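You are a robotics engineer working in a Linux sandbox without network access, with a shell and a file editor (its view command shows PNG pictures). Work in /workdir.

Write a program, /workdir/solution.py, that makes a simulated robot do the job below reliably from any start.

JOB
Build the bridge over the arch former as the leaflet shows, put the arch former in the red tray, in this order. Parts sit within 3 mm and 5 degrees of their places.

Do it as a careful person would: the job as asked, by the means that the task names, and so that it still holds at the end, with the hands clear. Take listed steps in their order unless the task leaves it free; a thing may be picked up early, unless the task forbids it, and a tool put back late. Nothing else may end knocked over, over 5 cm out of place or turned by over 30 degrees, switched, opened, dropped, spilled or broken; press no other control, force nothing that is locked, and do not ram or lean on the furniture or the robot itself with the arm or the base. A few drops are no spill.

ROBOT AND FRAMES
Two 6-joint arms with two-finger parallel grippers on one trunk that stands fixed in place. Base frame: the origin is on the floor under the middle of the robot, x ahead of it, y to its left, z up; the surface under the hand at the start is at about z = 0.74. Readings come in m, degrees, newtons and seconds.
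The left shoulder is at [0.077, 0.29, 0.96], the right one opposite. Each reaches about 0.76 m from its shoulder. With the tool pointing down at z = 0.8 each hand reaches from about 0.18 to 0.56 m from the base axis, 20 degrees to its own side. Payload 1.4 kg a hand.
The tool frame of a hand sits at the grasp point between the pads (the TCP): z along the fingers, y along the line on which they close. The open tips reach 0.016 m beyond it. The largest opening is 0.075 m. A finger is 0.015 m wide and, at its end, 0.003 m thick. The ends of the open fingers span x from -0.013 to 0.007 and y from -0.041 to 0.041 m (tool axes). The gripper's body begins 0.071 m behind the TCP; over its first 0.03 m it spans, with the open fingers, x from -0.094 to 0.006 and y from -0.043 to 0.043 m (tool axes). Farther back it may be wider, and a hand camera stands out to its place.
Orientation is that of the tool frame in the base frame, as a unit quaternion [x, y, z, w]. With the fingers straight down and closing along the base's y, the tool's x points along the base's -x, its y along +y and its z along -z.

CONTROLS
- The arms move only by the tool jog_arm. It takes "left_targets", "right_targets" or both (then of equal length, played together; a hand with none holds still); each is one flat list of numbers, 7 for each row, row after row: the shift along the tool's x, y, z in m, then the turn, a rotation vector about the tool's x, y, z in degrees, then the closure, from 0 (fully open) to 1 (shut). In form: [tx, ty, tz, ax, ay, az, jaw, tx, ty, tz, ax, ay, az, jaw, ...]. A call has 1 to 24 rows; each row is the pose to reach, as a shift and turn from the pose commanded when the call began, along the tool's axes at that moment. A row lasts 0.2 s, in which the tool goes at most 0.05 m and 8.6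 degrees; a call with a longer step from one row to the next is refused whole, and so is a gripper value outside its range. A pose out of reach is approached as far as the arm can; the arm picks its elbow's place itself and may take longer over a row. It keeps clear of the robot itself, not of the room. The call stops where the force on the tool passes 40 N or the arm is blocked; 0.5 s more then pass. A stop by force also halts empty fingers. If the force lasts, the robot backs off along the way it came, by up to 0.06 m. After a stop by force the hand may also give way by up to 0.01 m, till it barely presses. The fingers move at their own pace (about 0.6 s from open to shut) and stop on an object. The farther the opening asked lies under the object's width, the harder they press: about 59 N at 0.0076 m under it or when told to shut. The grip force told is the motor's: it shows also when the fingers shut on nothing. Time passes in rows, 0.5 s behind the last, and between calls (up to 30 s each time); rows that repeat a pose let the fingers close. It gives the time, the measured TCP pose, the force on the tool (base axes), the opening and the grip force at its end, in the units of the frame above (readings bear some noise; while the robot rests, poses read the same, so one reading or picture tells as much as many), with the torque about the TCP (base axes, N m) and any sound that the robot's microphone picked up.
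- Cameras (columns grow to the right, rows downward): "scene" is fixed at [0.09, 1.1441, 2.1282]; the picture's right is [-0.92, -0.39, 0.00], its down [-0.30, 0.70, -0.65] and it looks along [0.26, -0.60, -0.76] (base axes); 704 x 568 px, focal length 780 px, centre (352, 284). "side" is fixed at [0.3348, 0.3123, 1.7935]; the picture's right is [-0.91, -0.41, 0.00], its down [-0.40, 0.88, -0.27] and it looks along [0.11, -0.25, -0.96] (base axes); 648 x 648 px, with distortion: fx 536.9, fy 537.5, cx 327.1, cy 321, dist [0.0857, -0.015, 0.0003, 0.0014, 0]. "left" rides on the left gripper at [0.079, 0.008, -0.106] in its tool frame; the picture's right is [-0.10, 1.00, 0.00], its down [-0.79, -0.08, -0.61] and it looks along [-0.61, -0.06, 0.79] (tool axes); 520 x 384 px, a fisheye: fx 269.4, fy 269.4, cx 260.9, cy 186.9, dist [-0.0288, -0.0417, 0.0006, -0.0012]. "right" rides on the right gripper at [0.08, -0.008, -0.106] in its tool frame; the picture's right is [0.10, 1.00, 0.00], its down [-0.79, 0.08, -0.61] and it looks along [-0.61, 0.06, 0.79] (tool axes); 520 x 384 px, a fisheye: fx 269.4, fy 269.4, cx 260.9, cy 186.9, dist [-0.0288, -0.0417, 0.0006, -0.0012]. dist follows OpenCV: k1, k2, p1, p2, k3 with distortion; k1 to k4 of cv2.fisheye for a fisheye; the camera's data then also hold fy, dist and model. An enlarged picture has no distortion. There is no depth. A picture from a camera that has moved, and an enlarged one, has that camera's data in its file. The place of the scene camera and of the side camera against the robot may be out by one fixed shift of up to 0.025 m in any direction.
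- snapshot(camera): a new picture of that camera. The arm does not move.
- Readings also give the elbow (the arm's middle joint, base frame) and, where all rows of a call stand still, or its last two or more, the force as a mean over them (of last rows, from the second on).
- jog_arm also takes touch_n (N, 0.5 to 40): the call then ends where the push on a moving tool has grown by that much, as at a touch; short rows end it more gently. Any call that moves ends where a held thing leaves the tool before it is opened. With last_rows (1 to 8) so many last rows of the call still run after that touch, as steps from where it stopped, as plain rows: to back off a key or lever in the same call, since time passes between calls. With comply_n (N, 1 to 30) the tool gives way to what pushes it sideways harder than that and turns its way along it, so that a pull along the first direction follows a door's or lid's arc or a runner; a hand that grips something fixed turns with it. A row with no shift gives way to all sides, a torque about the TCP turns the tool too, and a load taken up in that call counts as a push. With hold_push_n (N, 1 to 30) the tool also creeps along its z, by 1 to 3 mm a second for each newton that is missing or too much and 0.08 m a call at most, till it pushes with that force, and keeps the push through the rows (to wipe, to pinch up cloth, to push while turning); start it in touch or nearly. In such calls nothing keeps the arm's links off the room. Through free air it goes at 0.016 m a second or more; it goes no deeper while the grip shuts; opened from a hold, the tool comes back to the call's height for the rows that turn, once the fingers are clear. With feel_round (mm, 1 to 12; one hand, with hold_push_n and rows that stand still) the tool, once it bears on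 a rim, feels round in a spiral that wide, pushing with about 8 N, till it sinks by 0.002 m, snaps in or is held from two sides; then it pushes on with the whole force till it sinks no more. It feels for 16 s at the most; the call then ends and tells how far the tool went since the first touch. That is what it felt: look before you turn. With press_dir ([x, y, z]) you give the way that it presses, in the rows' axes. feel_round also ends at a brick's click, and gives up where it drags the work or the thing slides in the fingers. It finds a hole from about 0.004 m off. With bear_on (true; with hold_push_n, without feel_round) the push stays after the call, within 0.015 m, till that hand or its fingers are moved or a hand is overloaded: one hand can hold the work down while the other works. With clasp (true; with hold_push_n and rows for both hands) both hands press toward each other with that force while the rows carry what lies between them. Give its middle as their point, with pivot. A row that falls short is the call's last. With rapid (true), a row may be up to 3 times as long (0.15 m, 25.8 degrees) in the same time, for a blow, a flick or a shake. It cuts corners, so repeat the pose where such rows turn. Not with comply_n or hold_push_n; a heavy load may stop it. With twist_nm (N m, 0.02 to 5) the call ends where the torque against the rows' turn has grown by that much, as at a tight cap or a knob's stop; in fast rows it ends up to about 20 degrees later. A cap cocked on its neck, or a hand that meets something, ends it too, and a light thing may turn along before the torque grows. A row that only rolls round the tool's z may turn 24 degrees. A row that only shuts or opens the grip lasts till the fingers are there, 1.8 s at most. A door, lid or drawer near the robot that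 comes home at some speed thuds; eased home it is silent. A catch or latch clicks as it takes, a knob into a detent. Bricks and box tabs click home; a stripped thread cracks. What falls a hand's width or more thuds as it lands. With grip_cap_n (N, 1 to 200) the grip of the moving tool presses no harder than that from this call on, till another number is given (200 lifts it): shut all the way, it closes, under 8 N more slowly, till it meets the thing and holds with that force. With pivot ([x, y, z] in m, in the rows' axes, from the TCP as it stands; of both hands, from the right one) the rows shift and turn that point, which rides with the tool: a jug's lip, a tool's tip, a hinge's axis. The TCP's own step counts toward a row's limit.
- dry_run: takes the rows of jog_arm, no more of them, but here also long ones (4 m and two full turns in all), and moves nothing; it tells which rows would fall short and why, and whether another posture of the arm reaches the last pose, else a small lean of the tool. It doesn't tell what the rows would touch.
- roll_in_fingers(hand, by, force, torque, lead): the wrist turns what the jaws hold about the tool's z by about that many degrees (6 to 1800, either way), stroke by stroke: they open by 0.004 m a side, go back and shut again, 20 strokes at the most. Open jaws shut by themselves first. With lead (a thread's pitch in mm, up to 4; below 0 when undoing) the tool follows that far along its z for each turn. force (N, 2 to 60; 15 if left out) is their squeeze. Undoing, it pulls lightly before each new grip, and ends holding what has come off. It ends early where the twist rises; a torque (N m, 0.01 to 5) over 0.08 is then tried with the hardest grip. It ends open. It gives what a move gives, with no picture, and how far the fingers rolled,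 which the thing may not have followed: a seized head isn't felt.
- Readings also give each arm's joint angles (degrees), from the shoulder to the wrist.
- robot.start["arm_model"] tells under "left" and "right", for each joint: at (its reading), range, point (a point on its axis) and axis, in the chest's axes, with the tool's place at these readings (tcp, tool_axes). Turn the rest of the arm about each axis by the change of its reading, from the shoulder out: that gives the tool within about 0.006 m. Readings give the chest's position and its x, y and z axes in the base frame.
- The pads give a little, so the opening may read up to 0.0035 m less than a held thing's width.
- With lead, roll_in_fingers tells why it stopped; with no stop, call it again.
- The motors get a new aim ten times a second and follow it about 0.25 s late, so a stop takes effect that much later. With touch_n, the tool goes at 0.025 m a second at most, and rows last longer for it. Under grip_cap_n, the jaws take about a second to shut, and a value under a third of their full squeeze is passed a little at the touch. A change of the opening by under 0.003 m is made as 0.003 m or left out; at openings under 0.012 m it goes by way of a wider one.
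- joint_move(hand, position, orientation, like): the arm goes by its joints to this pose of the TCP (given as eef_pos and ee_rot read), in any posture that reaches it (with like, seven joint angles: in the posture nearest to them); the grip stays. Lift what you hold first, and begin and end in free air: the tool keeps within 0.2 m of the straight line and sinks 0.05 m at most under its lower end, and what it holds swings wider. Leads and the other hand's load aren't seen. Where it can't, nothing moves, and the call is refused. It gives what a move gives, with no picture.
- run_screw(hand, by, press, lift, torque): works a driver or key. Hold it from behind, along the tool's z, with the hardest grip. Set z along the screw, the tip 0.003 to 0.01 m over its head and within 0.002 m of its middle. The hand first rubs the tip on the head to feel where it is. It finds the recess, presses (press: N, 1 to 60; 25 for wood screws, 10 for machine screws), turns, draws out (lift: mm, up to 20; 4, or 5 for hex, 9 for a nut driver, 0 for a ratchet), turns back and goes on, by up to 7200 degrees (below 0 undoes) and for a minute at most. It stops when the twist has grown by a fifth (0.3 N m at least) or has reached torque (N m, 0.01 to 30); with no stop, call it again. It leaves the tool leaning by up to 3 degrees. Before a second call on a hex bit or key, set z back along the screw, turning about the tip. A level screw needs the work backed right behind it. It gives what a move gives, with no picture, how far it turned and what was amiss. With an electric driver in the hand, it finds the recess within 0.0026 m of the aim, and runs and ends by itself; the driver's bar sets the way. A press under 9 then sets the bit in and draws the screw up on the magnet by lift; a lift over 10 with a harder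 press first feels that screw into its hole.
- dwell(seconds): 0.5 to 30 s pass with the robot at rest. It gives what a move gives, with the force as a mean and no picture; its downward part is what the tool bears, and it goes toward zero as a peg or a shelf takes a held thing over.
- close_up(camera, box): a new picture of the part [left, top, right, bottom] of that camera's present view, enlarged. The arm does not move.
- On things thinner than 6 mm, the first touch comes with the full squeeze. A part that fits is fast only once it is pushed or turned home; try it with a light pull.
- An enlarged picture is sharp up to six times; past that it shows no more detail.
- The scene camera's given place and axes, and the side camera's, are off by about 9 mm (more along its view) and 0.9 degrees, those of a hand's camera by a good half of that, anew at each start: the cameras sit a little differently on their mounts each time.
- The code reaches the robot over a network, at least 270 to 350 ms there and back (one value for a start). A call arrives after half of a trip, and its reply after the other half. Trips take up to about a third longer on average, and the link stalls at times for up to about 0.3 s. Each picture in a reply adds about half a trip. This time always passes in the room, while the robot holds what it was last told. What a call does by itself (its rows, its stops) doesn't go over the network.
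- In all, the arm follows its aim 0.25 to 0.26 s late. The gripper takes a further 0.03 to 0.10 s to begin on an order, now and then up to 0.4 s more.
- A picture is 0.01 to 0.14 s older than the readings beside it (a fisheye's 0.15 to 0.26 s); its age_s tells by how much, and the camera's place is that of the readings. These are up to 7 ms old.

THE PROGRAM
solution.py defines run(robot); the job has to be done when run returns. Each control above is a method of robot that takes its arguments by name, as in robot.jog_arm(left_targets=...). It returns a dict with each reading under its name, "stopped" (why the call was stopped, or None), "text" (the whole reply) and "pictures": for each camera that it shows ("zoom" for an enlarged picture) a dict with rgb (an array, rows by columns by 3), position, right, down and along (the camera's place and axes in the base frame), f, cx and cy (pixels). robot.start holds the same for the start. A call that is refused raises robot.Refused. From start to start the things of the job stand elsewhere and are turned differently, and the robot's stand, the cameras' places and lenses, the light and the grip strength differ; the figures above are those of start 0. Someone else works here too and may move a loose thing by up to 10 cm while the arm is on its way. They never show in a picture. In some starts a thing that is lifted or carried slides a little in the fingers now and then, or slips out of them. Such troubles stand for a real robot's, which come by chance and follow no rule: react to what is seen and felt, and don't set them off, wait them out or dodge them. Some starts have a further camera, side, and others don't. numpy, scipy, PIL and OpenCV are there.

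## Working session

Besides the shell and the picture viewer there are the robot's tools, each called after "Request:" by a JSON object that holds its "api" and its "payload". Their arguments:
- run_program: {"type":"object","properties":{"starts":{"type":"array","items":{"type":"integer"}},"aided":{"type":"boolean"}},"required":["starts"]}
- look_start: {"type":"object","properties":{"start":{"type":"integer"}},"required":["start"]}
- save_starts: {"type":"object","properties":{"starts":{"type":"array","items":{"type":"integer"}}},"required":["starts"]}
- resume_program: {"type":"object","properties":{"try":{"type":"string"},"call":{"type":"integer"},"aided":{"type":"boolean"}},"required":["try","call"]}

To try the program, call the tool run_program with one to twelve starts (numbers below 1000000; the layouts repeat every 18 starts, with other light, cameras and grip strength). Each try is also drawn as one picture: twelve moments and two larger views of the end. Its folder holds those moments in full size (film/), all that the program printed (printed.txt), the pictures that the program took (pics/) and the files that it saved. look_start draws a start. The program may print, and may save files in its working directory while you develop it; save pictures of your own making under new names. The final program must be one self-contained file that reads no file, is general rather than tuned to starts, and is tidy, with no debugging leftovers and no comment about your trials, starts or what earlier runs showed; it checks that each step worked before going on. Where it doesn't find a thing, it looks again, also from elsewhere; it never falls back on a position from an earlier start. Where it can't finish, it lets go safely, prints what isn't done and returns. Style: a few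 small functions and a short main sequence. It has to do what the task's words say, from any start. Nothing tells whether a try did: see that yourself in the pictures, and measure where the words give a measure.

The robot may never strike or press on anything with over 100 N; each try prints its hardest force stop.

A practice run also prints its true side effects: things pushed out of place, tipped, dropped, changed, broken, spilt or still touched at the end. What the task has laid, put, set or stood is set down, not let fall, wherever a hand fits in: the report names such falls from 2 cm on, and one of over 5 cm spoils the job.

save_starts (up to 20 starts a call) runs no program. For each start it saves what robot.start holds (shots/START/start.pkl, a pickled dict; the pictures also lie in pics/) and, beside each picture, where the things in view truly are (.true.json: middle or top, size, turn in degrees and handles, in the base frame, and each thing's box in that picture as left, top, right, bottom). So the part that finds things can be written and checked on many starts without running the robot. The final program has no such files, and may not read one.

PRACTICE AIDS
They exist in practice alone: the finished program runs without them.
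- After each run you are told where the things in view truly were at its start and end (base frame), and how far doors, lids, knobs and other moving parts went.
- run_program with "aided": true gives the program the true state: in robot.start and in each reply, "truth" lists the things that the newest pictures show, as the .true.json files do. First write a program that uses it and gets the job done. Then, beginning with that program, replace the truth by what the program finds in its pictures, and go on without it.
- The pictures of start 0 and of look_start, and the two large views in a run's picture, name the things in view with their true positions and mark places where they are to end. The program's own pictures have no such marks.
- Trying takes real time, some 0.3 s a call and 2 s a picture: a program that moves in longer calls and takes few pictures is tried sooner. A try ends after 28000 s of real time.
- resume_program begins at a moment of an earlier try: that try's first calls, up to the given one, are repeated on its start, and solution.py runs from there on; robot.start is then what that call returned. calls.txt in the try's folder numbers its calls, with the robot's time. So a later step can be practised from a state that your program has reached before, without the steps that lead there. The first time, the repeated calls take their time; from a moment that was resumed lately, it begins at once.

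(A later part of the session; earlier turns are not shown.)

```bash
cd /workdir && cat src/f_plan.py src/g_cell.py src/h_hands.py
```

```text
# ---------------------------------------------------------------- ways to hold, lay down and fit the parts

class Part:
    def __init__(self, kind, T):
        self.kind, self.shape, self.T = kind, SHAPES[kind], T
        self.site, self.touch_ups = None, 0          # its place on the plate once it is built in; how often it was set right

    @property
    def body(self):
        return self.shape.body.at(self.T)

    @property
    def middle(self):
        return apply(self.T, self.shape.middle)


# Pairs of faces to grip: the closing axis, the width, the points for the fingertips, and a cost.
GRIPS = {
    "former": [(Y, 22, [(-42, 0, 11), (-60, 0, 11), (-72, 0, 11)], 1), (X, 40, [(0, 0, 40), (0, 28, 30), (0, -28, 30)], 0)],
    "abutment": [(X, 44, [(0, 3, 19), (0, 12, 24)], 0), (Y, 65.4, [(0, 0, 15)], 5), (Z, 39.2, [(0, 0, 19.6)], 3)],
    "stone": [(X, 44, [(0, 0, 11), (0, 0, 15)], 0), (Z, 26.4, [(0, 0, 13.2), (8, 0, 13.2)], 2), (Y, 31, [(0, 0, 18), (0, 0, 22.5)], 4)],
    "pier": [(X, 44, [(0, 0, 32), (0, 0, 42)], 0.5), (Y, 25.8, [(0, 0, 30), (0, 0, 42)], 0)],
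    "deck": [(X, 50, [(0, y, z) for y in (-90, -60, -30, 30, 60, 90) for z in (4, 7)], 0)],
    "lamp": [(X, 14, [(0, 0, 45)], 0), (X, 18, [(0, 0, 5)], 3)],
}
# The ways a part can lie, as the direction in its own frame that points down.
RESTS = {
    "former": [-Z, X],
    "abutment": [-Z, X, -X, Y, -Y, (0, -0.45, 0.89), (0, -0.29, 0.96)],
    "stone": [-Z, Z, (0, 0.987, -0.161), X],
    "pier": [-Z, X, Y],
    "deck": [-Z],
    "lamp": [-Z, (1, 0, 0.035)],
    "tray": [-Z],
    "plate": [-Z],
}
GRIPS["keystone"], RESTS["keystone"] = GRIPS["stone"], RESTS["stone"]
SPARE = 16.0                     # how much wider than a part the fingers open round it


def symmetries(kind):
    return turn(Z, np.arange(0, 360, {"former": 360, "abutment": 360, "lamp": 22.5}.get(kind, 180)))


def resting(kind, down):
    """The pose of a part that lies with this direction down, its middle over the origin."""
    T = pose(rotation=Rotation.align_vectors([-Z], [down])[0].as_matrix())
    x, y, _ = apply(T, SHAPES[kind].middle)
    return pose((-x, -y, -apply(T, SHAPES[kind].body.corners)[:, 2].min())) @ T


@functools.cache
def grasps(kind):
    """Tool poses in a part's frame, with their widths and costs."""
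    found = []
    for axis, width, points, cost in GRIPS[kind]:
        onto = turn(Z, 90) if axis is X else turn(X, 90) if axis is Z else np.eye(4)
        for (rank, point), lean, flip in itertools.product(enumerate(points), range(0, 360, 6), (0, 180)):
            G = shift(*point) @ onto @ turn(Y, lean) @ turn(Z, flip) @ DOWN @ shift(2, 0, -16)
            hand = Body.joined(fingers(width + 6) + [PALM, CAMERA]).at(G)
            if hand.gap(SHAPES[kind].body) > 0.9:
                off_middle = np.linalg.norm(np.cross(axis, shift(*point)[:3, 3] - SHAPES[kind].middle)) / MM
                found.append((G, width, cost + off_middle / 30))
    return tuple(map(np.array, zip(*found)))


def upward(T):
    """The direction in which the open fingers of a hand at T slide off a part."""
    return unit(Z - T[2, 1] * T[:3, 1])


def tipped(T, degrees):
    """A part of the bridge, tipped towards the robot about its near edge."""
    return pivoted(T, T[:3, 3] - 22 * MM * X, Y, -degrees)


def twisted(part, degrees):
    """The pose that a part takes when fingers that close askew square it up: on the bridge it tips, elsewhere it turns."""
    if part.T[2, 3] > PLATE_Z + 20 * MM:
        return tipped(part.T, abs(degrees))
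    return pivoted(part.T, part.middle, Z, degrees)


class Move:
    """A part taken up with one grasp (its index among `grasps`) and put down at `goal`."""

    def __init__(self, arm, part, twist, symmetry, index):
        self.arm, self.part, self.twist, self.symmetry = arm, part, twist, symmetry
        self.grasp, self.width = grasps(part.kind)[0][index], grasps(part.kind)[1][index]
        self.opening = OPEN if twist else min(OPEN, self.width + SPARE)
        self.goal, self.last, self.in_the_way, self.hands = None, False, [], []

    @property
    def tool(self):
        return twisted(self.part, self.twist) @ self.symmetry @ self.grasp


class Planner:
    """Finds the cheapest way from some parts to some goals, over regrasps on the table where no single grasp does it."""

    HAND_CORNERS = np.vstack([b.corners for b in fingers(50) + [PALM, CAMERA]])
    REGRASP, CLEARING = 10.0, 25.0

    def __init__(self, arms, fixed, loose):
        self.arms, self.loose = arms, loose
        bodies = [fixed] + [part.body for part in loose]
        self.obstacles = Body.joined(bodies)
        self.first_solid = np.cumsum([0] + [len(b.corner_counts) for b in bodies[:-1]])

    def reach_costs(self, kind, poses):
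        """For each pose of the part, the cost of each arm's grasps as far as reach and the table's top decide it."""
        G, _, base = grasps(kind)
        up = np.einsum("ni,gij->ngj", poses[:, 2], G)
        lowest = functools.reduce(np.minimum, (up[..., :3] @ corner for corner in self.HAND_CORNERS)) + up[..., 3]
        n, g = np.nonzero((lowest > TABLE_Z + MM) & (up[..., 2] < 0.1) & (abs(up[..., 1]) < 0.4))
        T = poses[n] @ G[g]
        costs = np.full((len(poses), len(self.arms), len(G)), np.inf)
        for a, arm in enumerate(self.arms):
            costs[n, a, g] = base[g] + arm.effort(T)
        return costs.reshape(len(poses), -1)

    def crowding(self, hand, part):
        """The cost of the hand being where it is, and the loose parts that would have to go first."""
        gaps = np.minimum.reduceat(hand.gaps(self.obstacles), self.first_solid)
        others = [(gap, other) for gap, other in zip(gaps[1:], self.loose) if other is not part]
        in_the_way = [other for gap, other in others if gap < 3]
        tightest = min([gaps[0] + 3] + [gap for gap, _ in others if gap >= 3])
        return np.inf if gaps[0] < 1 else 0.6 * max(0, 9 - tightest) + self.CLEARING * len(in_the_way), in_the_way

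    def first_move(self, parts, goals, goal_costs, stages, twists=(0,)):
        kind = parts[0].kind
        G, widths, _ = grasps(kind)
        starts = list(itertools.product(parts, twists, symmetries(kind)))
        poses = np.concatenate([[twisted(part, twist) @ S for part, twist, S in starts], goals, stages])
        costs = self.reach_costs(kind, poses)
        at_start, at_goal, at_stage = np.split(costs, np.cumsum([len(starts), len(goals)]))
        at_start += np.array([[abs(twist)] for _, twist, _ in starts])
        at_goal += goal_costs[:, None]
        checked = {}
        while way := self.cheapest(at_start, at_goal, at_stage):
            (start, k), (goal, _) = way[:2]
            move = Move(self.arms[k // len(G)], *starts[start], k % len(G))
            if all(key in checked for key in way):
                move.goal, move.last = poses[goal], len(way) == 2
                move.hands = [checked[key][0] for key in way]
                move.in_the_way = [other for key in way for other in checked[key][1]]
                return move
            for node, k in set(way) - set(checked):
                arm, g = self.arms[k // len(G)], k % len(G)
                opening = move.opening if node == start else min(OPEN, widths[g] + SPARE)
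                hand = arm.body(poses[node] @ G[g], [widths[g], opening])
                extra, in_the_way = self.crowding(hand, move.part)
                if node == start and move.twist and arm.body(move.tool, OPEN).gap(move.part.body) < 2:
                    extra = np.inf
                costs[node, k] += extra
                checked[node, k] = hand, in_the_way

    def cheapest(self, at_start, at_goal, at_stage):
        """The (pose, grasp) pairs at which the part is taken up and put down on the cheapest way."""
        holding, lying = [at_goal.min(0)], []
        for _ in range(3 if len(at_stage) else 0):
            if (at_start + holding[-1]).min() < self.REGRASP * len(holding):
                break
            lying.append(self.REGRASP + (at_stage + holding[-1]).min(1))
            holding.append((at_stage + lying[-1][:, None]).min(0))
        totals = np.array([at_start + h for h in holding])
        if not np.isfinite(totals.min()):
            return None
        regrasps, start, k = np.unravel_index(totals.argmin(), totals.shape)
        way = [(start, k)]
        for level in reversed(range(regrasps)):
            stage = (at_stage[:, k] + lying[level]).argmin()
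            node = len(at_start) + len(at_goal) + stage
            way.append((node, k))
            k = (at_stage[stage] + holding[level]).argmin()
            way.append((node, k))
        return way + [(len(at_start) + at_goal[:, k].argmin(), k)]


# ---------------------------------------------------------------- the table and what is known to stand on it

CELL = 4.0                       # mm, the grain of maps of the table


def footprint(body, origin, size):
    """A map, with rows along y, of where the body's lower solids stand."""
    cells = np.zeros(size, np.uint8)
    for solid in body.solids():
        if solid[:, 2].min() < TABLE_Z + 70 * MM:
            cv2.fillConvexPoly(cells, cv2.convexHull(((solid[:, :2] / MM - origin) / CELL).round().astype(np.int32)), 1)
    return cells


class Cell:
    def __init__(self, robot):
        self.arms = [Arm(robot, name) for name in ("left", "right")]
        self.plate, self.parts = None, []

    def of_kind(self, kind):
        return [part for part in self.parts if part.kind == kind]

    def built(self):
        return [part for part in self.parts if part.site is not None]

    def loose(self):
        return [part for part in self.parts if part.site is None and part.kind != "tray"]

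    def place(self, site):
        return self.plate.T @ site.T

    def bodies(self, without=None):
        return [part.body for part in [self.plate] + self.parts if part and part is not without]

    def fixed(self, without=None):
        """The table, the plate, the leaflet behind it, the tray and the bridge as far as it stands."""
        parts = [part for part in [self.plate] + self.built() + self.of_kind("tray") if part is not without]
        return Body.joined([TABLE, LEAFLET.at(self.plate.T)] + [part.body for part in parts])

    def bridge(self, without=None):
        """The plate with what is built on it, as one shape."""
        return Shape([(colour, apply(inv(self.plate.T) @ part.T, corners) / MM) for part in [self.plate] + self.built()
                      if part is not without for colour, corners in part.shape.solids], self.plate.shape.lines)

    def stages(self, part, downs, avoid=()):
        """Roomy poses for laying the part on the table: some well-spread ones for each yaw and each direction that is to point down."""
        x0, y0, _ = self.plate.T[:3, 3] / MM
        x, y = np.meshgrid(np.arange(max(x0 - 280, 220), 620, CELL), np.arange(y0 - 460, y0 + 460, CELL))
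        taken = footprint(Body.joined(self.bodies(without=part) + list(avoid)), (x[0, 0], y[0, 0]), x.shape)
        room = cv2.distanceTransform(1 - taken, cv2.DIST_L2, 3) * CELL
        stages = []
        for down, yaw in itertools.product(downs, range(0, 360, 15)):
            T = turn(Z, yaw) @ resting(part.kind, down)
            least = cv2.erode(room, footprint(part.shape.body.at(T), (-38 * CELL, -38 * CELL), (77, 77)), borderValue=0)
            merit = np.where(least > 14, np.minimum(least, 50) - abs(y - y0) / 25 - abs(x - 400) / 25, -np.inf)
            for _ in range(10):
                if np.isfinite(merit.max()):
                    best = np.unravel_index(merit.argmax(), merit.shape)
                    stages.append(shift(x[best], y[best], TABLE_Z / MM) @ T)
                    merit[np.hypot(x - x[best], y - y[best]) < 70] = -np.inf
        return np.reshape(stages, (-1, 4, 4))

    def easiest(self, arms, tools, costs, opening, least=2):
        """The arm and the index of the tool pose that cost least, among those that leave the hand clear; else None."""
        obstacles = Body.joined([self.fixed()] + [part.body for part in self.loose() if part is not arms[0].part])
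        costs = np.array([costs + arm.effort(tools, least) for arm in arms])
        for a, i in zip(*np.unravel_index(np.argsort(costs, None)[:np.isfinite(costs).sum()], costs.shape)):
            if arms[a].body(tools[i], opening).gap(obstacles) > least / 2:
                return arms[a], i
        return None


# ---------------------------------------------------------------- going about, taking up and letting go

HEADROOM = Body.of(box((100, 1300), (-1000, 1000), (640, TABLE_Z / MM + 60)))
RAISE = np.array([0, -1, 0, 1, 0, 0])
LYING = (5, 5, 1.5, 0.7, 0.7, 5)                  # how far a part on the table may be from where it was last seen


def go(cell, arm, T):
    """Takes the hand to T by the joints, as high as it needs to keep clear of all things."""
    obstacles = Body.joined([HEADROOM, LEAFLET.at(cell.plate.T), *cell.bodies(without=arm.part)] if cell.plate else [HEADROOM])
    load = [arm.part.shape.body.at(arm.held)] if arm.part else []
    start, end = joint_angles(arm.side, arm.aim)[0], arm.joints(T)

    @functools.cache
    def leg(a, b):
        far = apart(*frames(arm.side, np.array([a, b]))[-1])
        length = far[0] + 2 * far[1]
        q = np.linspace(a, b, int(length / 25) + 3)
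        gaps = [arm.body(tool, arm.width, load).gap(obstacles) for tool in arm.true_pose(frames(arm.side, q)[-1], arm.errors)]
        cramped = np.clip(-arm.trunk_room(frames(arm.side, q)[-1]), 0, None)
        return length * (1 + np.mean(np.clip(25 - np.array(gaps), 0, None) ** 2 + cramped ** 2) / 10)

    def raised(q, degrees):
        return tuple(np.clip(q + RAISE * degrees, *LIMITS.T))

    ways = [[tuple(start), raised(start, a), raised(end, b), tuple(end)] for a, b in itertools.product((0, 6, 13, 24), repeat=2)]
    if stopped := arm.follow(min(ways, key=lambda way: sum(map(leg, way, way[1:])))[1:]):
        raise Trouble(f"the {arm.name} arm was stopped on its way: {stopped}")


def park(cell, arm):
    parking = shift(290, 500 * arm.side, 1000) @ turn(Z, 40 * arm.side) @ DOWN
    if apart(arm.tool, parking)[0] > 60:
        go(cell, arm, parking)


def travel(cell, arm, T):
    """Goes to T once the other arm is out of the way."""
    park(cell, next(other for other in cell.arms if other is not arm))
    go(cell, arm, T)


def backed(T, distance):
    return pose(upward(T) * distance * MM) @ T


def find_again(cell, arm, part):
    """Updates a lying part's pose from a close look."""
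    fit = Fit(part.shape, part.T, arm.look(part.body.corners, 25), LYING, arm.blockers() + cell.bodies(without=part))
    note("lying", part, fit)
    if fit.score < 0.45:
        raise Trouble(f"the {part.kind} is not where it was seen")
    part.T = fit.T


def check_grip(move):
    if not -5 < move.arm.width - move.width < 3:
        raise Trouble(f"the fingers are {move.arm.width:.0f} mm apart, which does not suit the {move.part.kind}")


def check_hold(cell, move, view):
    """Measures how the held part sits in the fingers."""
    arm, part = move.arm, move.part
    fit = best_fit(part.shape, arm.tool @ arm.held, view, (1.5, 1.5), arm.blockers() + cell.bodies(without=part))
    note("held", part, fit)
    if fit.score < 0.4:
        raise Trouble(f"the {part.kind} does not show in the fingers")
    part.T, arm.held = fit.T, inv(arm.tool) @ fit.T


def close_on(cell, move):
    """Brings the fingers round the part and shuts them. Gives False where the part turns out to lie otherwise than planned."""
    arm, part, planned = move.arm, move.part, move.tool
    arm.opening = move.opening
    travel(cell, arm, backed(move.tool, 50))
    for distance in (16, 0):
        find_again(cell, arm, part)
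        if (np.array(apart(planned, move.tool)) > 8).any():
            return False
        if arm.move(backed(move.tool, distance), pace=8 if distance else 4) or apart(arm.tool, backed(move.tool, distance))[0] > 5:
            raise Trouble(f"the fingers met something on their way to the {part.kind}")
    arm.grip(0, touching=True)
    if not -5 < arm.width - move.width < 3:
        let_go(arm, move.opening)
        raise Trouble(f"the fingers did not close flat on the {part.kind}")
    arm.part, arm.held = part, inv(arm.tool) @ move.tool @ inv(move.grasp)
    return True


def let_go(arm, opening):
    """Opens the fingers and lifts them clear."""
    arm.part = None
    arm.grip(opening, rows=4, touching=True)
    arm.move(backed(arm.tool, 45), pace=6)


def set_down(arm, goal, opening):
    arm.move(shift(z=-1.5) @ goal @ inv(arm.held), pace=5, touching=True)
    arm.part.T = goal
    let_go(arm, opening)


def lay_down(cell, move):
    """Lays the held part at the move's goal, on the table or in the tray."""
    arm = move.arm
    travel(cell, arm, shift(z=45) @ move.goal @ inv(arm.held))
    check_grip(move)
    check_hold(cell, move, arm.look(move.part.body.corners, 20))
    if move.last:
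        tray = cell.of_kind("tray")[0]
        before = tray.T
        find_again(cell, arm, tray)
        move.goal = tray.T @ inv(before) @ move.goal
    tool = move.goal @ inv(arm.held)
    if not cell.easiest([arm], tool[None], 0, [arm.width, move.opening], least=-2):
        raise Trouble(f"the {move.part.kind} sits too far askew in the fingers")
    set_down(arm, move.goal, move.opening)


def put_aside(cell, arm):
    """Lays whatever the fingers hold on a free spot of the table, the way it hangs."""
    part, opening = arm.part, min(OPEN, arm.width + SPARE)
    stages = cell.stages(part, [-part.T[2, :3]])
    hand = apply(stages @ inv(arm.held), Planner.HAND_CORNERS)[..., 2].min(-1)
    stages = shift(z=np.clip((TABLE_Z - hand) / MM + 3, 0, None)) @ stages
    choice = cell.easiest([arm], stages @ inv(arm.held), apart(stages, part.T)[0] / 100, opening)
    if not choice:
        raise Trouble(f"there is no room to lay the {part.kind} down")
    travel(cell, arm, shift(z=45) @ stages[choice[1]] @ inv(arm.held))
    set_down(arm, stages[choice[1]], opening)
```

```bash
cd /workdir && cat src/j_job.py
```

```text
# ---------------------------------------------------------------- the bridge, in the leaflet's order

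Site = collections.namedtuple("Site", "rank kind T")
SITES = [Site(rank, *entry) for rank, entry in enumerate([
    ("former", np.eye(4)),
    *(("abutment", shift(0, 99.5 * s, -6) @ turn(Z, 90 - 90 * s)) for s in (1, -1)),
    *(("stone", shift(z=-12.6) @ turn(X, angle * s) @ shift(z=73.1)) for angle in (54, 36, 18) for s in (1, -1)),
    ("keystone", shift(z=60.5)),
    *(("pier", shift(0, 117.4 * s, 33.4)) for s in (1, -1)),
    ("deck", shift(z=88.8)),
    ("lamp", shift(z=97.5))])]
TILTS = {"abutment": range(3, 18, 2), "stone": range(0, 23, 2), "keystone": range(0, 23, 2), "deck": range(0, 23, 2)}


def goals_for(kind, T):
    """Poses for letting go of a part whose place is T, and their costs.

    Far from the robot the hand cannot close along x, so a part goes in near edge first; a stone at the crown can also be
    held by its upper edges and slide the last few mm.
    """
    tilts = np.array(TILTS.get(kind, [0]))
    goals, costs = tipped(T, tilts), tilts * (tilts / 6 if kind == "abutment" else 1.0)
    if "stone" in kind and T[2, 2] > 0.9:
        drops = np.arange(8, 15, 2)
        goals, costs = np.concatenate([goals, T @ shift(z=drops)]), np.r_[costs, drops]
    return (goals[:, None] @ symmetries(kind)).reshape(-1, 4, 4), np.repeat(costs, len(symmetries(kind)))


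def plan(cell, parts, goals, costs, patience=2):
    """The next move on the way to the goals; it takes another part aside where that one is in the way."""
    planner = Planner(cell.arms, cell.fixed(without=parts[0]), cell.loose())
    for rests, twist in ((1, 0), (1, 30), (4, 42)):
        twists = range(-twist, twist + 1, 6) if parts[0].site is None else [0]
        move = planner.first_move(parts, goals, costs, cell.stages(parts[0], RESTS[parts[0].kind][:rests]), twists)
        if move:
            break
    else:
        raise Trouble(f"no grasp takes the {parts[0].kind} there")
    if not move.in_the_way:
        return move
    if not patience:
        raise Trouble(f"the {move.in_the_way[0].kind} is in the way")
    return plan_aside(cell, move.in_the_way[0], move.hands + [move.part.shape.body.at(move.goal)], patience - 1)


def rests_for(part):
    return RESTS[part.kind][:1 if part.T[2, 2] > 0.9 else None]


def plan_aside(cell, part, avoid=(), patience=2):
    stages = cell.stages(part, rests_for(part), [*avoid, part.body])
    if not len(stages):
        raise Trouble(f"there is no room to lay the {part.kind} aside")
    move = plan(cell, [part], stages, apart(stages, part.T)[0] / 100, patience)
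    move.last = False
    return move


def walled_in(cell, part):
    """Whether the bridge will bar the way to the part by the time that it is needed."""
    if part.kind == "former" or part.middle[0] < cell.plate.middle[0] or part.middle[2] > PLATE_Z + 25 * MM:
        return False
    if abs(part.middle[1] - cell.plate.middle[1]) > 0.3:
        return False
    needed = max(site.rank for site in SITES if site.kind == part.kind)
    bridge = [SHAPES[site.kind].body.at(cell.place(site)) for site in SITES[:needed]]
    stages = cell.stages(part, rests_for(part))
    return not Planner(cell.arms, Body.joined([cell.fixed()] + bridge), []).first_move([part], stages, np.zeros(len(stages)), stages[:0])


# ---------------------------------------------------------------- checking the bridge and setting it right

SEATED = (2, 1, 0.7, 0.7, 0.7, 1)                 # how far a part that went in well may be from its place


def surroundings(cell, site):
    return apply(cell.place(site), box((-45, 45), (-55, 55), (-20, 20)) * MM)


def sight_bridge(cell, arm, view, without=None):
    """The step from where the bridge is mapped to where this arm sees it from here."""
    others = [part.body for part in cell.parts if part.site is None or part is without]
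    fit = best_fit(cell.bridge(without), cell.plate.T, view, (2, 0.5), arm.blockers() + others)
    note("bridge", cell.plate, fit)
    if fit.score < 0.35:
        raise Trouble("the bridge does not show where it stood")
    if fit.count > 150:
        arm.learn_landmark(cell.plate.T, fit)
    before, view.T = view.T, arm.tool @ arm.mount
    return view.T @ inv(before) @ fit.T @ inv(cell.plate.T)


def miss(cell, part):
    """How far a built part's middle lies from its place, and how the part is turned."""
    middle = pose(part.shape.middle)
    return between(cell.place(part.site) @ middle, part.T @ middle) * [1, 1, 1, 1, 1, part.kind != "lamp"]


def seated(cell, part):
    """Whether a part bears on what it should. The stones and the former can still slide across the bridge."""
    limits = {"former": (99, 3, 3, 3, 3, 3), "stone": (99, 3, 2.5, 4.5, 2.5, 3.5), "keystone": (99, 3, 2, 4.5, 2.5, 3.5),
              "abutment": (2.5, 2.5, 2, 2.5, 2.5, 3)}.get(part.kind, (3, 3, 3.5, 4, 4, 4))
    return (abs(miss(cell, part)) < limits).all()


def review(cell, arm, parts, doubted=None):
    """Measures where built parts sit, and gives those that should show there and do not."""
    view = arm.look(np.vstack([surroundings(cell, part.site) for part in parts]))
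    seen, unseen = sight_bridge(cell, arm, view, without=doubted), []
    for part in parts:
        place, blockers = cell.place(part.site), [body.at(seen) for body in cell.bodies(without=part)]
        guess = part.T if seated(cell, part) else place
        fit = best_fit(part.shape, seen @ guess, view, SEATED, arm.blockers() + blockers, (1, 3, 8))
        note("built", part, fit)
        if fit.score < 0.45 or fit.count < 40:
            unseen += [part] * (fit.count >= 40 or part is doubted)
            continue
        part.T = inv(seen) @ fit.T
        trace("SITS", label(part), miss(cell, part), round(fit.score, 2), fit.count, seated(cell, part))
        if seated(cell, part):
            part.T = moved(place, miss(cell, part)[:3] * ["stone" in part.kind or part.kind == "former", part.kind == "former", 0])
    truth(cell)
    return unseen


def look_closer(cell, part):
    """Measures a built part from other sides; forgets it where it does not show from any."""
    arm = cell.arms[0 if part.middle[1] > 0 else 1]
    for lean, yaw in ((30, 0), (15, 50), (50, 20)):
        look_over(cell, arm, part.middle / MM, lean, yaw, distance=210)
        if not review(cell, arm, [part], part):
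            return
    cell.parts.remove(part)
    raise Trouble(f"the {part.kind} does not show at its place")


def check_work(cell, arm, part):
    """Measures a part that the hand has just left, and the stones beside it."""
    near = [other for other in cell.built() if "stone" in other.kind and 0 < np.linalg.norm(other.middle - part.middle) < 40 * MM]
    if part in review(cell, arm, [part] + near, part):
        look_closer(cell, part)


def inspect(cell):
    """Measures all that is built, each half with the arm on its side."""
    for arm in cell.arms:
        parts = [part for part in cell.built() if part.site.T[1, 3] * arm.side >= 0]
        if parts:
            look_over(cell, arm, apply(cell.plate.T, np.array([0, 55 * arm.side, 60]) * MM) / MM, 25, 15, distance=250)
            for part in review(cell, arm, parts):
                trace("UNSEEN", label(part))
                look_closer(cell, part)


def approach(cell, part, tools, costs, opening):
    """Brings the best suited hand to one of the tool poses at the bridge; gives the arm and its sighting of the bridge."""
    choice = cell.easiest(cell.arms, tools, costs, opening)
    if not choice:
        return None, None
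    arm, tool = choice[0], tools[choice[1]]
    arm.opening = opening
    travel(cell, arm, backed(tool, 40))
    arm.move(sight_bridge(cell, arm, arm.look(surroundings(cell, part.site))) @ tool, pace=5)
    return arm, sight_bridge(cell, arm, arm.look(surroundings(cell, part.site)), without=part)


def nudge(cell, part):
    """Slides a stone across the bridge to its place: one finger pushes it as the hand closes."""
    place, side = cell.place(part.site), np.sign(miss(cell, part)[0])
    G, widths, costs = grasps(part.kind)
    tilts, across = np.arange(0, 46, 5), widths == 44
    face = apply(place, part.shape.middle + side * 22 * MM * X)
    tools = pivoted(shift(-4 * side) @ place, face, Y, -tilts)[:, None] @ G[across]
    arm, seen = approach(cell, part, tools.reshape(-1, 4, 4), (tilts[:, None] / 4 + costs[across]).ravel(), OPEN)
    if arm:
        stone, finger = part.shape.body.at(inv(arm.tool) @ seen @ place), np.sign(arm.tool[0, 1]) * side
        clear = [w for w in np.arange(47, OPEN - 3, 0.25) if FINGERS[finger].at(shift(y=finger * w / 2)).gap(stone) > 0]
        trace("NUDGE", label(part), miss(cell, part)[0], arm.name, clear[:1], np.degrees(np.arcsin(arm.tool[2, 1])))
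        arm.grip(min(clear, default=OPEN), rows=4, touching=True)
        trace("  width", arm.width)
        let_go(arm, OPEN)
    return arm


def press(cell, part):
    """Seats a stone that stands proud with the tips of the shut fingers."""
    leans, yaws = np.mgrid[0:61:10, -90:91:30].reshape(2, -1)
    tools = pose(apply(part.T, 34 * MM * Z)) @ turn(Y, -leans) @ turn(Z, yaws) @ DOWN @ shift(z=-16)
    arm, seen = approach(cell, part, tools, leans / 20, 0)
    if arm:
        place = seen @ cell.place(part.site)
        depth = Body.joined(fingers(0)).at(arm.tool).gap(part.shape.body.at(place)) + 3.5
        trace("PRESS", label(part), miss(cell, part), arm.name, depth)
        arm.move(moved(arm.tool, -depth * place[:3, 2]), pace=2.5, touching=True)
        trace("  lag", between(arm.aim, arm.read))
        arm.move(backed(arm.tool, 45), pace=6)
        arm.grip(OPEN)
    return arm


def misfits(cell):
    return [part for part in cell.built() if not seated(cell, part) or "stone" in part.kind and abs(miss(cell, part)[0]) > 1.7]


def set_right(cell, part):
    """Tries the gentlest remedy for a part that is out of place; the last is to take it up anew."""
    part.touch_ups += 1
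    arm, distance, angle = None, *np.linalg.norm(miss(cell, part).reshape(2, 3), axis=1)
    if "stone" in part.kind and seated(cell, part) and distance < 10:
        arm = nudge(cell, part)
    elif "stone" in part.kind and distance < 7 and angle < 12 and part.touch_ups < 3:
        arm = press(cell, part)
    if arm:
        return check_work(cell, arm, part)
    look_closer(cell, part)
    if not seated(cell, part) and all(other.body.gap(part.body) > 3 for other in cell.built() if other.site.rank > part.site.rank):
        trace("REPICK", label(part))
        part.site = None
    elif part in misfits(cell):
        part.touch_ups += 1


# ---------------------------------------------------------------- building

SEARCH = [(0, 0, 0), (0, 0, 0), (2, 0, 0), (-2, 0, 0), (0, 2, 0), (0, -2, 0), (0, 0, 0.9), (0, 0, -0.9)]     # x, y, yaw


def way_in(site, goal):
    """The poses by which a part goes the last bit: the first is just clear of what it meets, the last is where it is let go."""
    kind, outward = site.kind, np.sign(site.T[1, 3])
    if kind == "abutment":       # the near inner corner dips into the pocket and slides up against its walls; then the rest follows
        corner, tilt = apply(goal, np.array([-22 * outward, -32.7, 0]) * MM), np.degrees(np.arcsin(abs(goal[2, 0])))
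        steep = pivoted(goal, corner, Y, min(0, tilt - 5))
        dipped = pivoted(steep, corner, X, 3.5 * outward)
        return [shift(x, y * outward, z) @ T for x, y, z, T in ((2.2, 2.2, 10, dipped), (2.2, 2.2, 1.5, dipped), (-3, -3, 1.5, dipped),
                                                                (-3, -2, 0.5, steep), (-1.5, -0.5, -1, goal))]
    if kind == "stone":          # it leans on the steeper of the two faces that bear it
        bias = outward * (36 - np.degrees(np.arccos(site.T[2, 2]))) / 36
        return [shift(z=6) @ goal, shift(0, 1.2 * bias, 1) @ goal]
    if kind == "former":         # it must not come down on the stop strip
        return [shift(-1.5, 0, 8) @ goal, shift(-1, 0, 0) @ goal]
    return [shift(z=z) @ goal for z in {"keystone": (8, -1), "lamp": (14, -2)}.get(kind, (12, -2))]


def build_in(cell, move, site):
    """Sets the held part in its place on the bridge and looks whether it sits there."""
    arm, part = move.arm, move.part

    def sight(known=None):
        check_grip(move)
        view = arm.look(np.vstack([part.body.corners, surroundings(cell, site)]), 20)
        seen = known if known is not None and part.kind == "deck" else sight_bridge(cell, arm, view)
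        check_hold(cell, move, view)
        return seen

    beside = shift(-70, 0, 30) if part.kind == "deck" else shift(z=35)       # from above, the deck hides the bridge
    travel(cell, arm, beside @ move.goal @ inv(arm.held))
    seen, (goals, costs) = sight(), goals_for(part.kind, cell.place(site))
    room = np.array([arm.room(np.array(way_in(site, goal)) @ inv(arm.held)).min() for goal in goals])
    costs = np.where(apart(goals, move.goal)[1] < 30, costs + 10 * np.clip(1 - room, 0, None), np.inf)
    choice = cell.easiest([arm], goals @ inv(arm.held), costs, [move.width, move.opening], least=0.4)
    if not choice:
        raise Trouble(f"the {part.kind} sits too far askew in the fingers")
    goal = goals[choice[1]]
    trace("  goal", between(cell.place(site), goal), room[choice[1]])
    way = way_in(site, goal)
    for x, y, yaw in SEARCH:
        arm.move(seen @ way[0] @ inv(arm.held), pace=6)
        seen = sight(seen)
        trace("hover miss", between(seen @ way[0], part.T))
        first, *rest = [moved(seen @ T, [x, y, 0, 0, 0, yaw]) @ inv(arm.held) for T in way]
        arm.settle(first)
        for T in rest:
            arm.move(T, pace=2.5, touching=True)
            trace("  lag", between(arm.aim, arm.read))
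        seen = sight(seen)
        proud = (part.body.corners - part.shape.body.at(seen @ goal).corners)[:, 2].max() / MM
        trace("end miss", between(seen @ way[-1], part.T), round(proud, 1))
        if proud < 4 or "stone" in part.kind:
            break
    else:
        raise Trouble(f"the {part.kind} does not go in")
    if "stone" in part.kind or part.kind == "former":
        axes = np.array([1, part.kind == "former", 0])
        off = between(part.T, seen @ way[-1])[:3] * axes
        if np.linalg.norm(off) > 0.5:
            arm.aim = arm.read
            arm.settle(moved(arm.tool, off), axes)
    let_go(arm, move.opening)
    part.site, part.T = site, cell.place(site)
    check_work(cell, arm, part)


def draw_out(cell, move):
    """Slides the held former out from under the arch, lightly pressed on the plate."""
    arm, former = move.arm, move.part
    left = miss(cell, former)[0] + 60
    start = arm.tool
    for x, pace in ((0, 2), (left - 16, 3), (left, 6)):
        stopped = arm.move(shift(-x, 0, -1) @ start, pace=pace, touching=True)
        trace("  lag", between(arm.aim, arm.read))
        if stopped:
            let_go(arm, move.opening)
            raise Trouble(f"drawing out the former was stopped: {stopped}")
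    former.site = None


def carry_out(cell, move, site=None):
    """Takes the move's part up, and builds it in at the site or lays it down."""
    trace("MOVE", describe(move))
    move.arm.failed.append(move.tool)
    if close_on(cell, move):
        if move.part.site is not None:
            draw_out(cell, move)
        move.arm.move(shift(z=30) @ move.arm.tool, pace=6)
        check_grip(move)
        if move.last and site is not None:
            build_in(cell, move, site)
        else:
            lay_down(cell, move)
    move.arm.failed.pop()


def fill(cell, site):
    """Does the next move towards having a part at the site."""
    kind = site.kind
    place = SHAPES[kind].body.at(cell.place(site))
    there = sorted((part for part in cell.loose() if part.body.gap(place) < 0), key=lambda part: -part.middle[2])
    aside = [part for part in there[:1] if part.kind != kind] or [part for part in cell.loose() if walled_in(cell, part)]
    if aside:
        carry_out(cell, plan_aside(cell, aside[0]))
    else:
        parts = there[:1] or [part for part in cell.loose() if part.kind == kind]
        carry_out(cell, plan(cell, parts, *goals_for(kind, cell.place(site))), site)


def empty_sites(cell, sites):
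    return [site for site in sites if not any(part.site is site for part in cell.parts)]


def build(cell, sites):
    """Fills the sites in their order, and looks over the whole at the end."""
    inspected = False
    for _ in range(70):
        keep(cell)
        if wrong := [part for part in misfits(cell) if part.touch_ups < 4]:
            set_right(cell, wrong[0])
        elif empty := empty_sites(cell, sites):
            fill(cell, empty[0])
        elif inspected:
            return
        else:
            inspect(cell)
            inspected = True
    raise Trouble("the building makes no headway")


def in_tray(cell):
    return any((abs(apply(inv(tray.T), former.body.corners)[:, :2]) < np.array([94, 79]) * MM).all()
               for former in cell.of_kind("former") for tray in cell.of_kind("tray"))


def remove_former(cell):
    """Draws the former out and lays it in the tray."""
    former, tray = cell.of_kind("former")[0], cell.of_kind("tray")[0]
    for _ in range(8):
        keep(cell)
        if in_tray(cell):
            return
        inside = turn(Z, np.arange(0, 360, 10)) @ shift(16, 0, 4)
        spare = (np.array([91, 76]) - abs(apply(inside, former.shape.body.corners)[..., :2]).max(1) / MM).min(1)
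        move = plan(cell, [former], tray.T @ inside[spare > 4], 0.4 * np.clip(10 - spare[spare > 4], 0, None))
        carry_out(cell, move)
        find_again(cell, move.arm, former)
    raise Trouble("the former does not get into the tray")


def free_hands(cell):
    """Lifts both hands, lays down what they hold and opens them."""
    for arm in cell.arms:
        arm.move(backed(arm.tool, 30), pace=6)
        if arm.part and arm.width > 2:
            put_aside(cell, arm)
        arm.part = None
        arm.grip(OPEN)


def persevere(cell, job, *arguments):
    """Does a job; after trouble it frees the hands, finds everything anew and goes on."""
    for attempt in range(7):
        try:
            if attempt:
                free_hands(cell)
                inspect(cell)
                survey(cell)
            return job(cell, *arguments)
        except Trouble as trouble:
            trace("TROUBLE", trouble)
            last = trouble
    raise last


def do_job(cell):
    if len(cell.built()) < 13 and not in_tray(cell) and not any(p.kind == "deck" for p in cell.built()):
        persevere(cell, build, SITES[:-2])
    if any(p.kind == "former" for p in cell.built()):
        persevere(cell, build, SITES)
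    persevere(cell, remove_former)
    inspect(cell)
    for arm in cell.arms:
        park(cell, arm)
```

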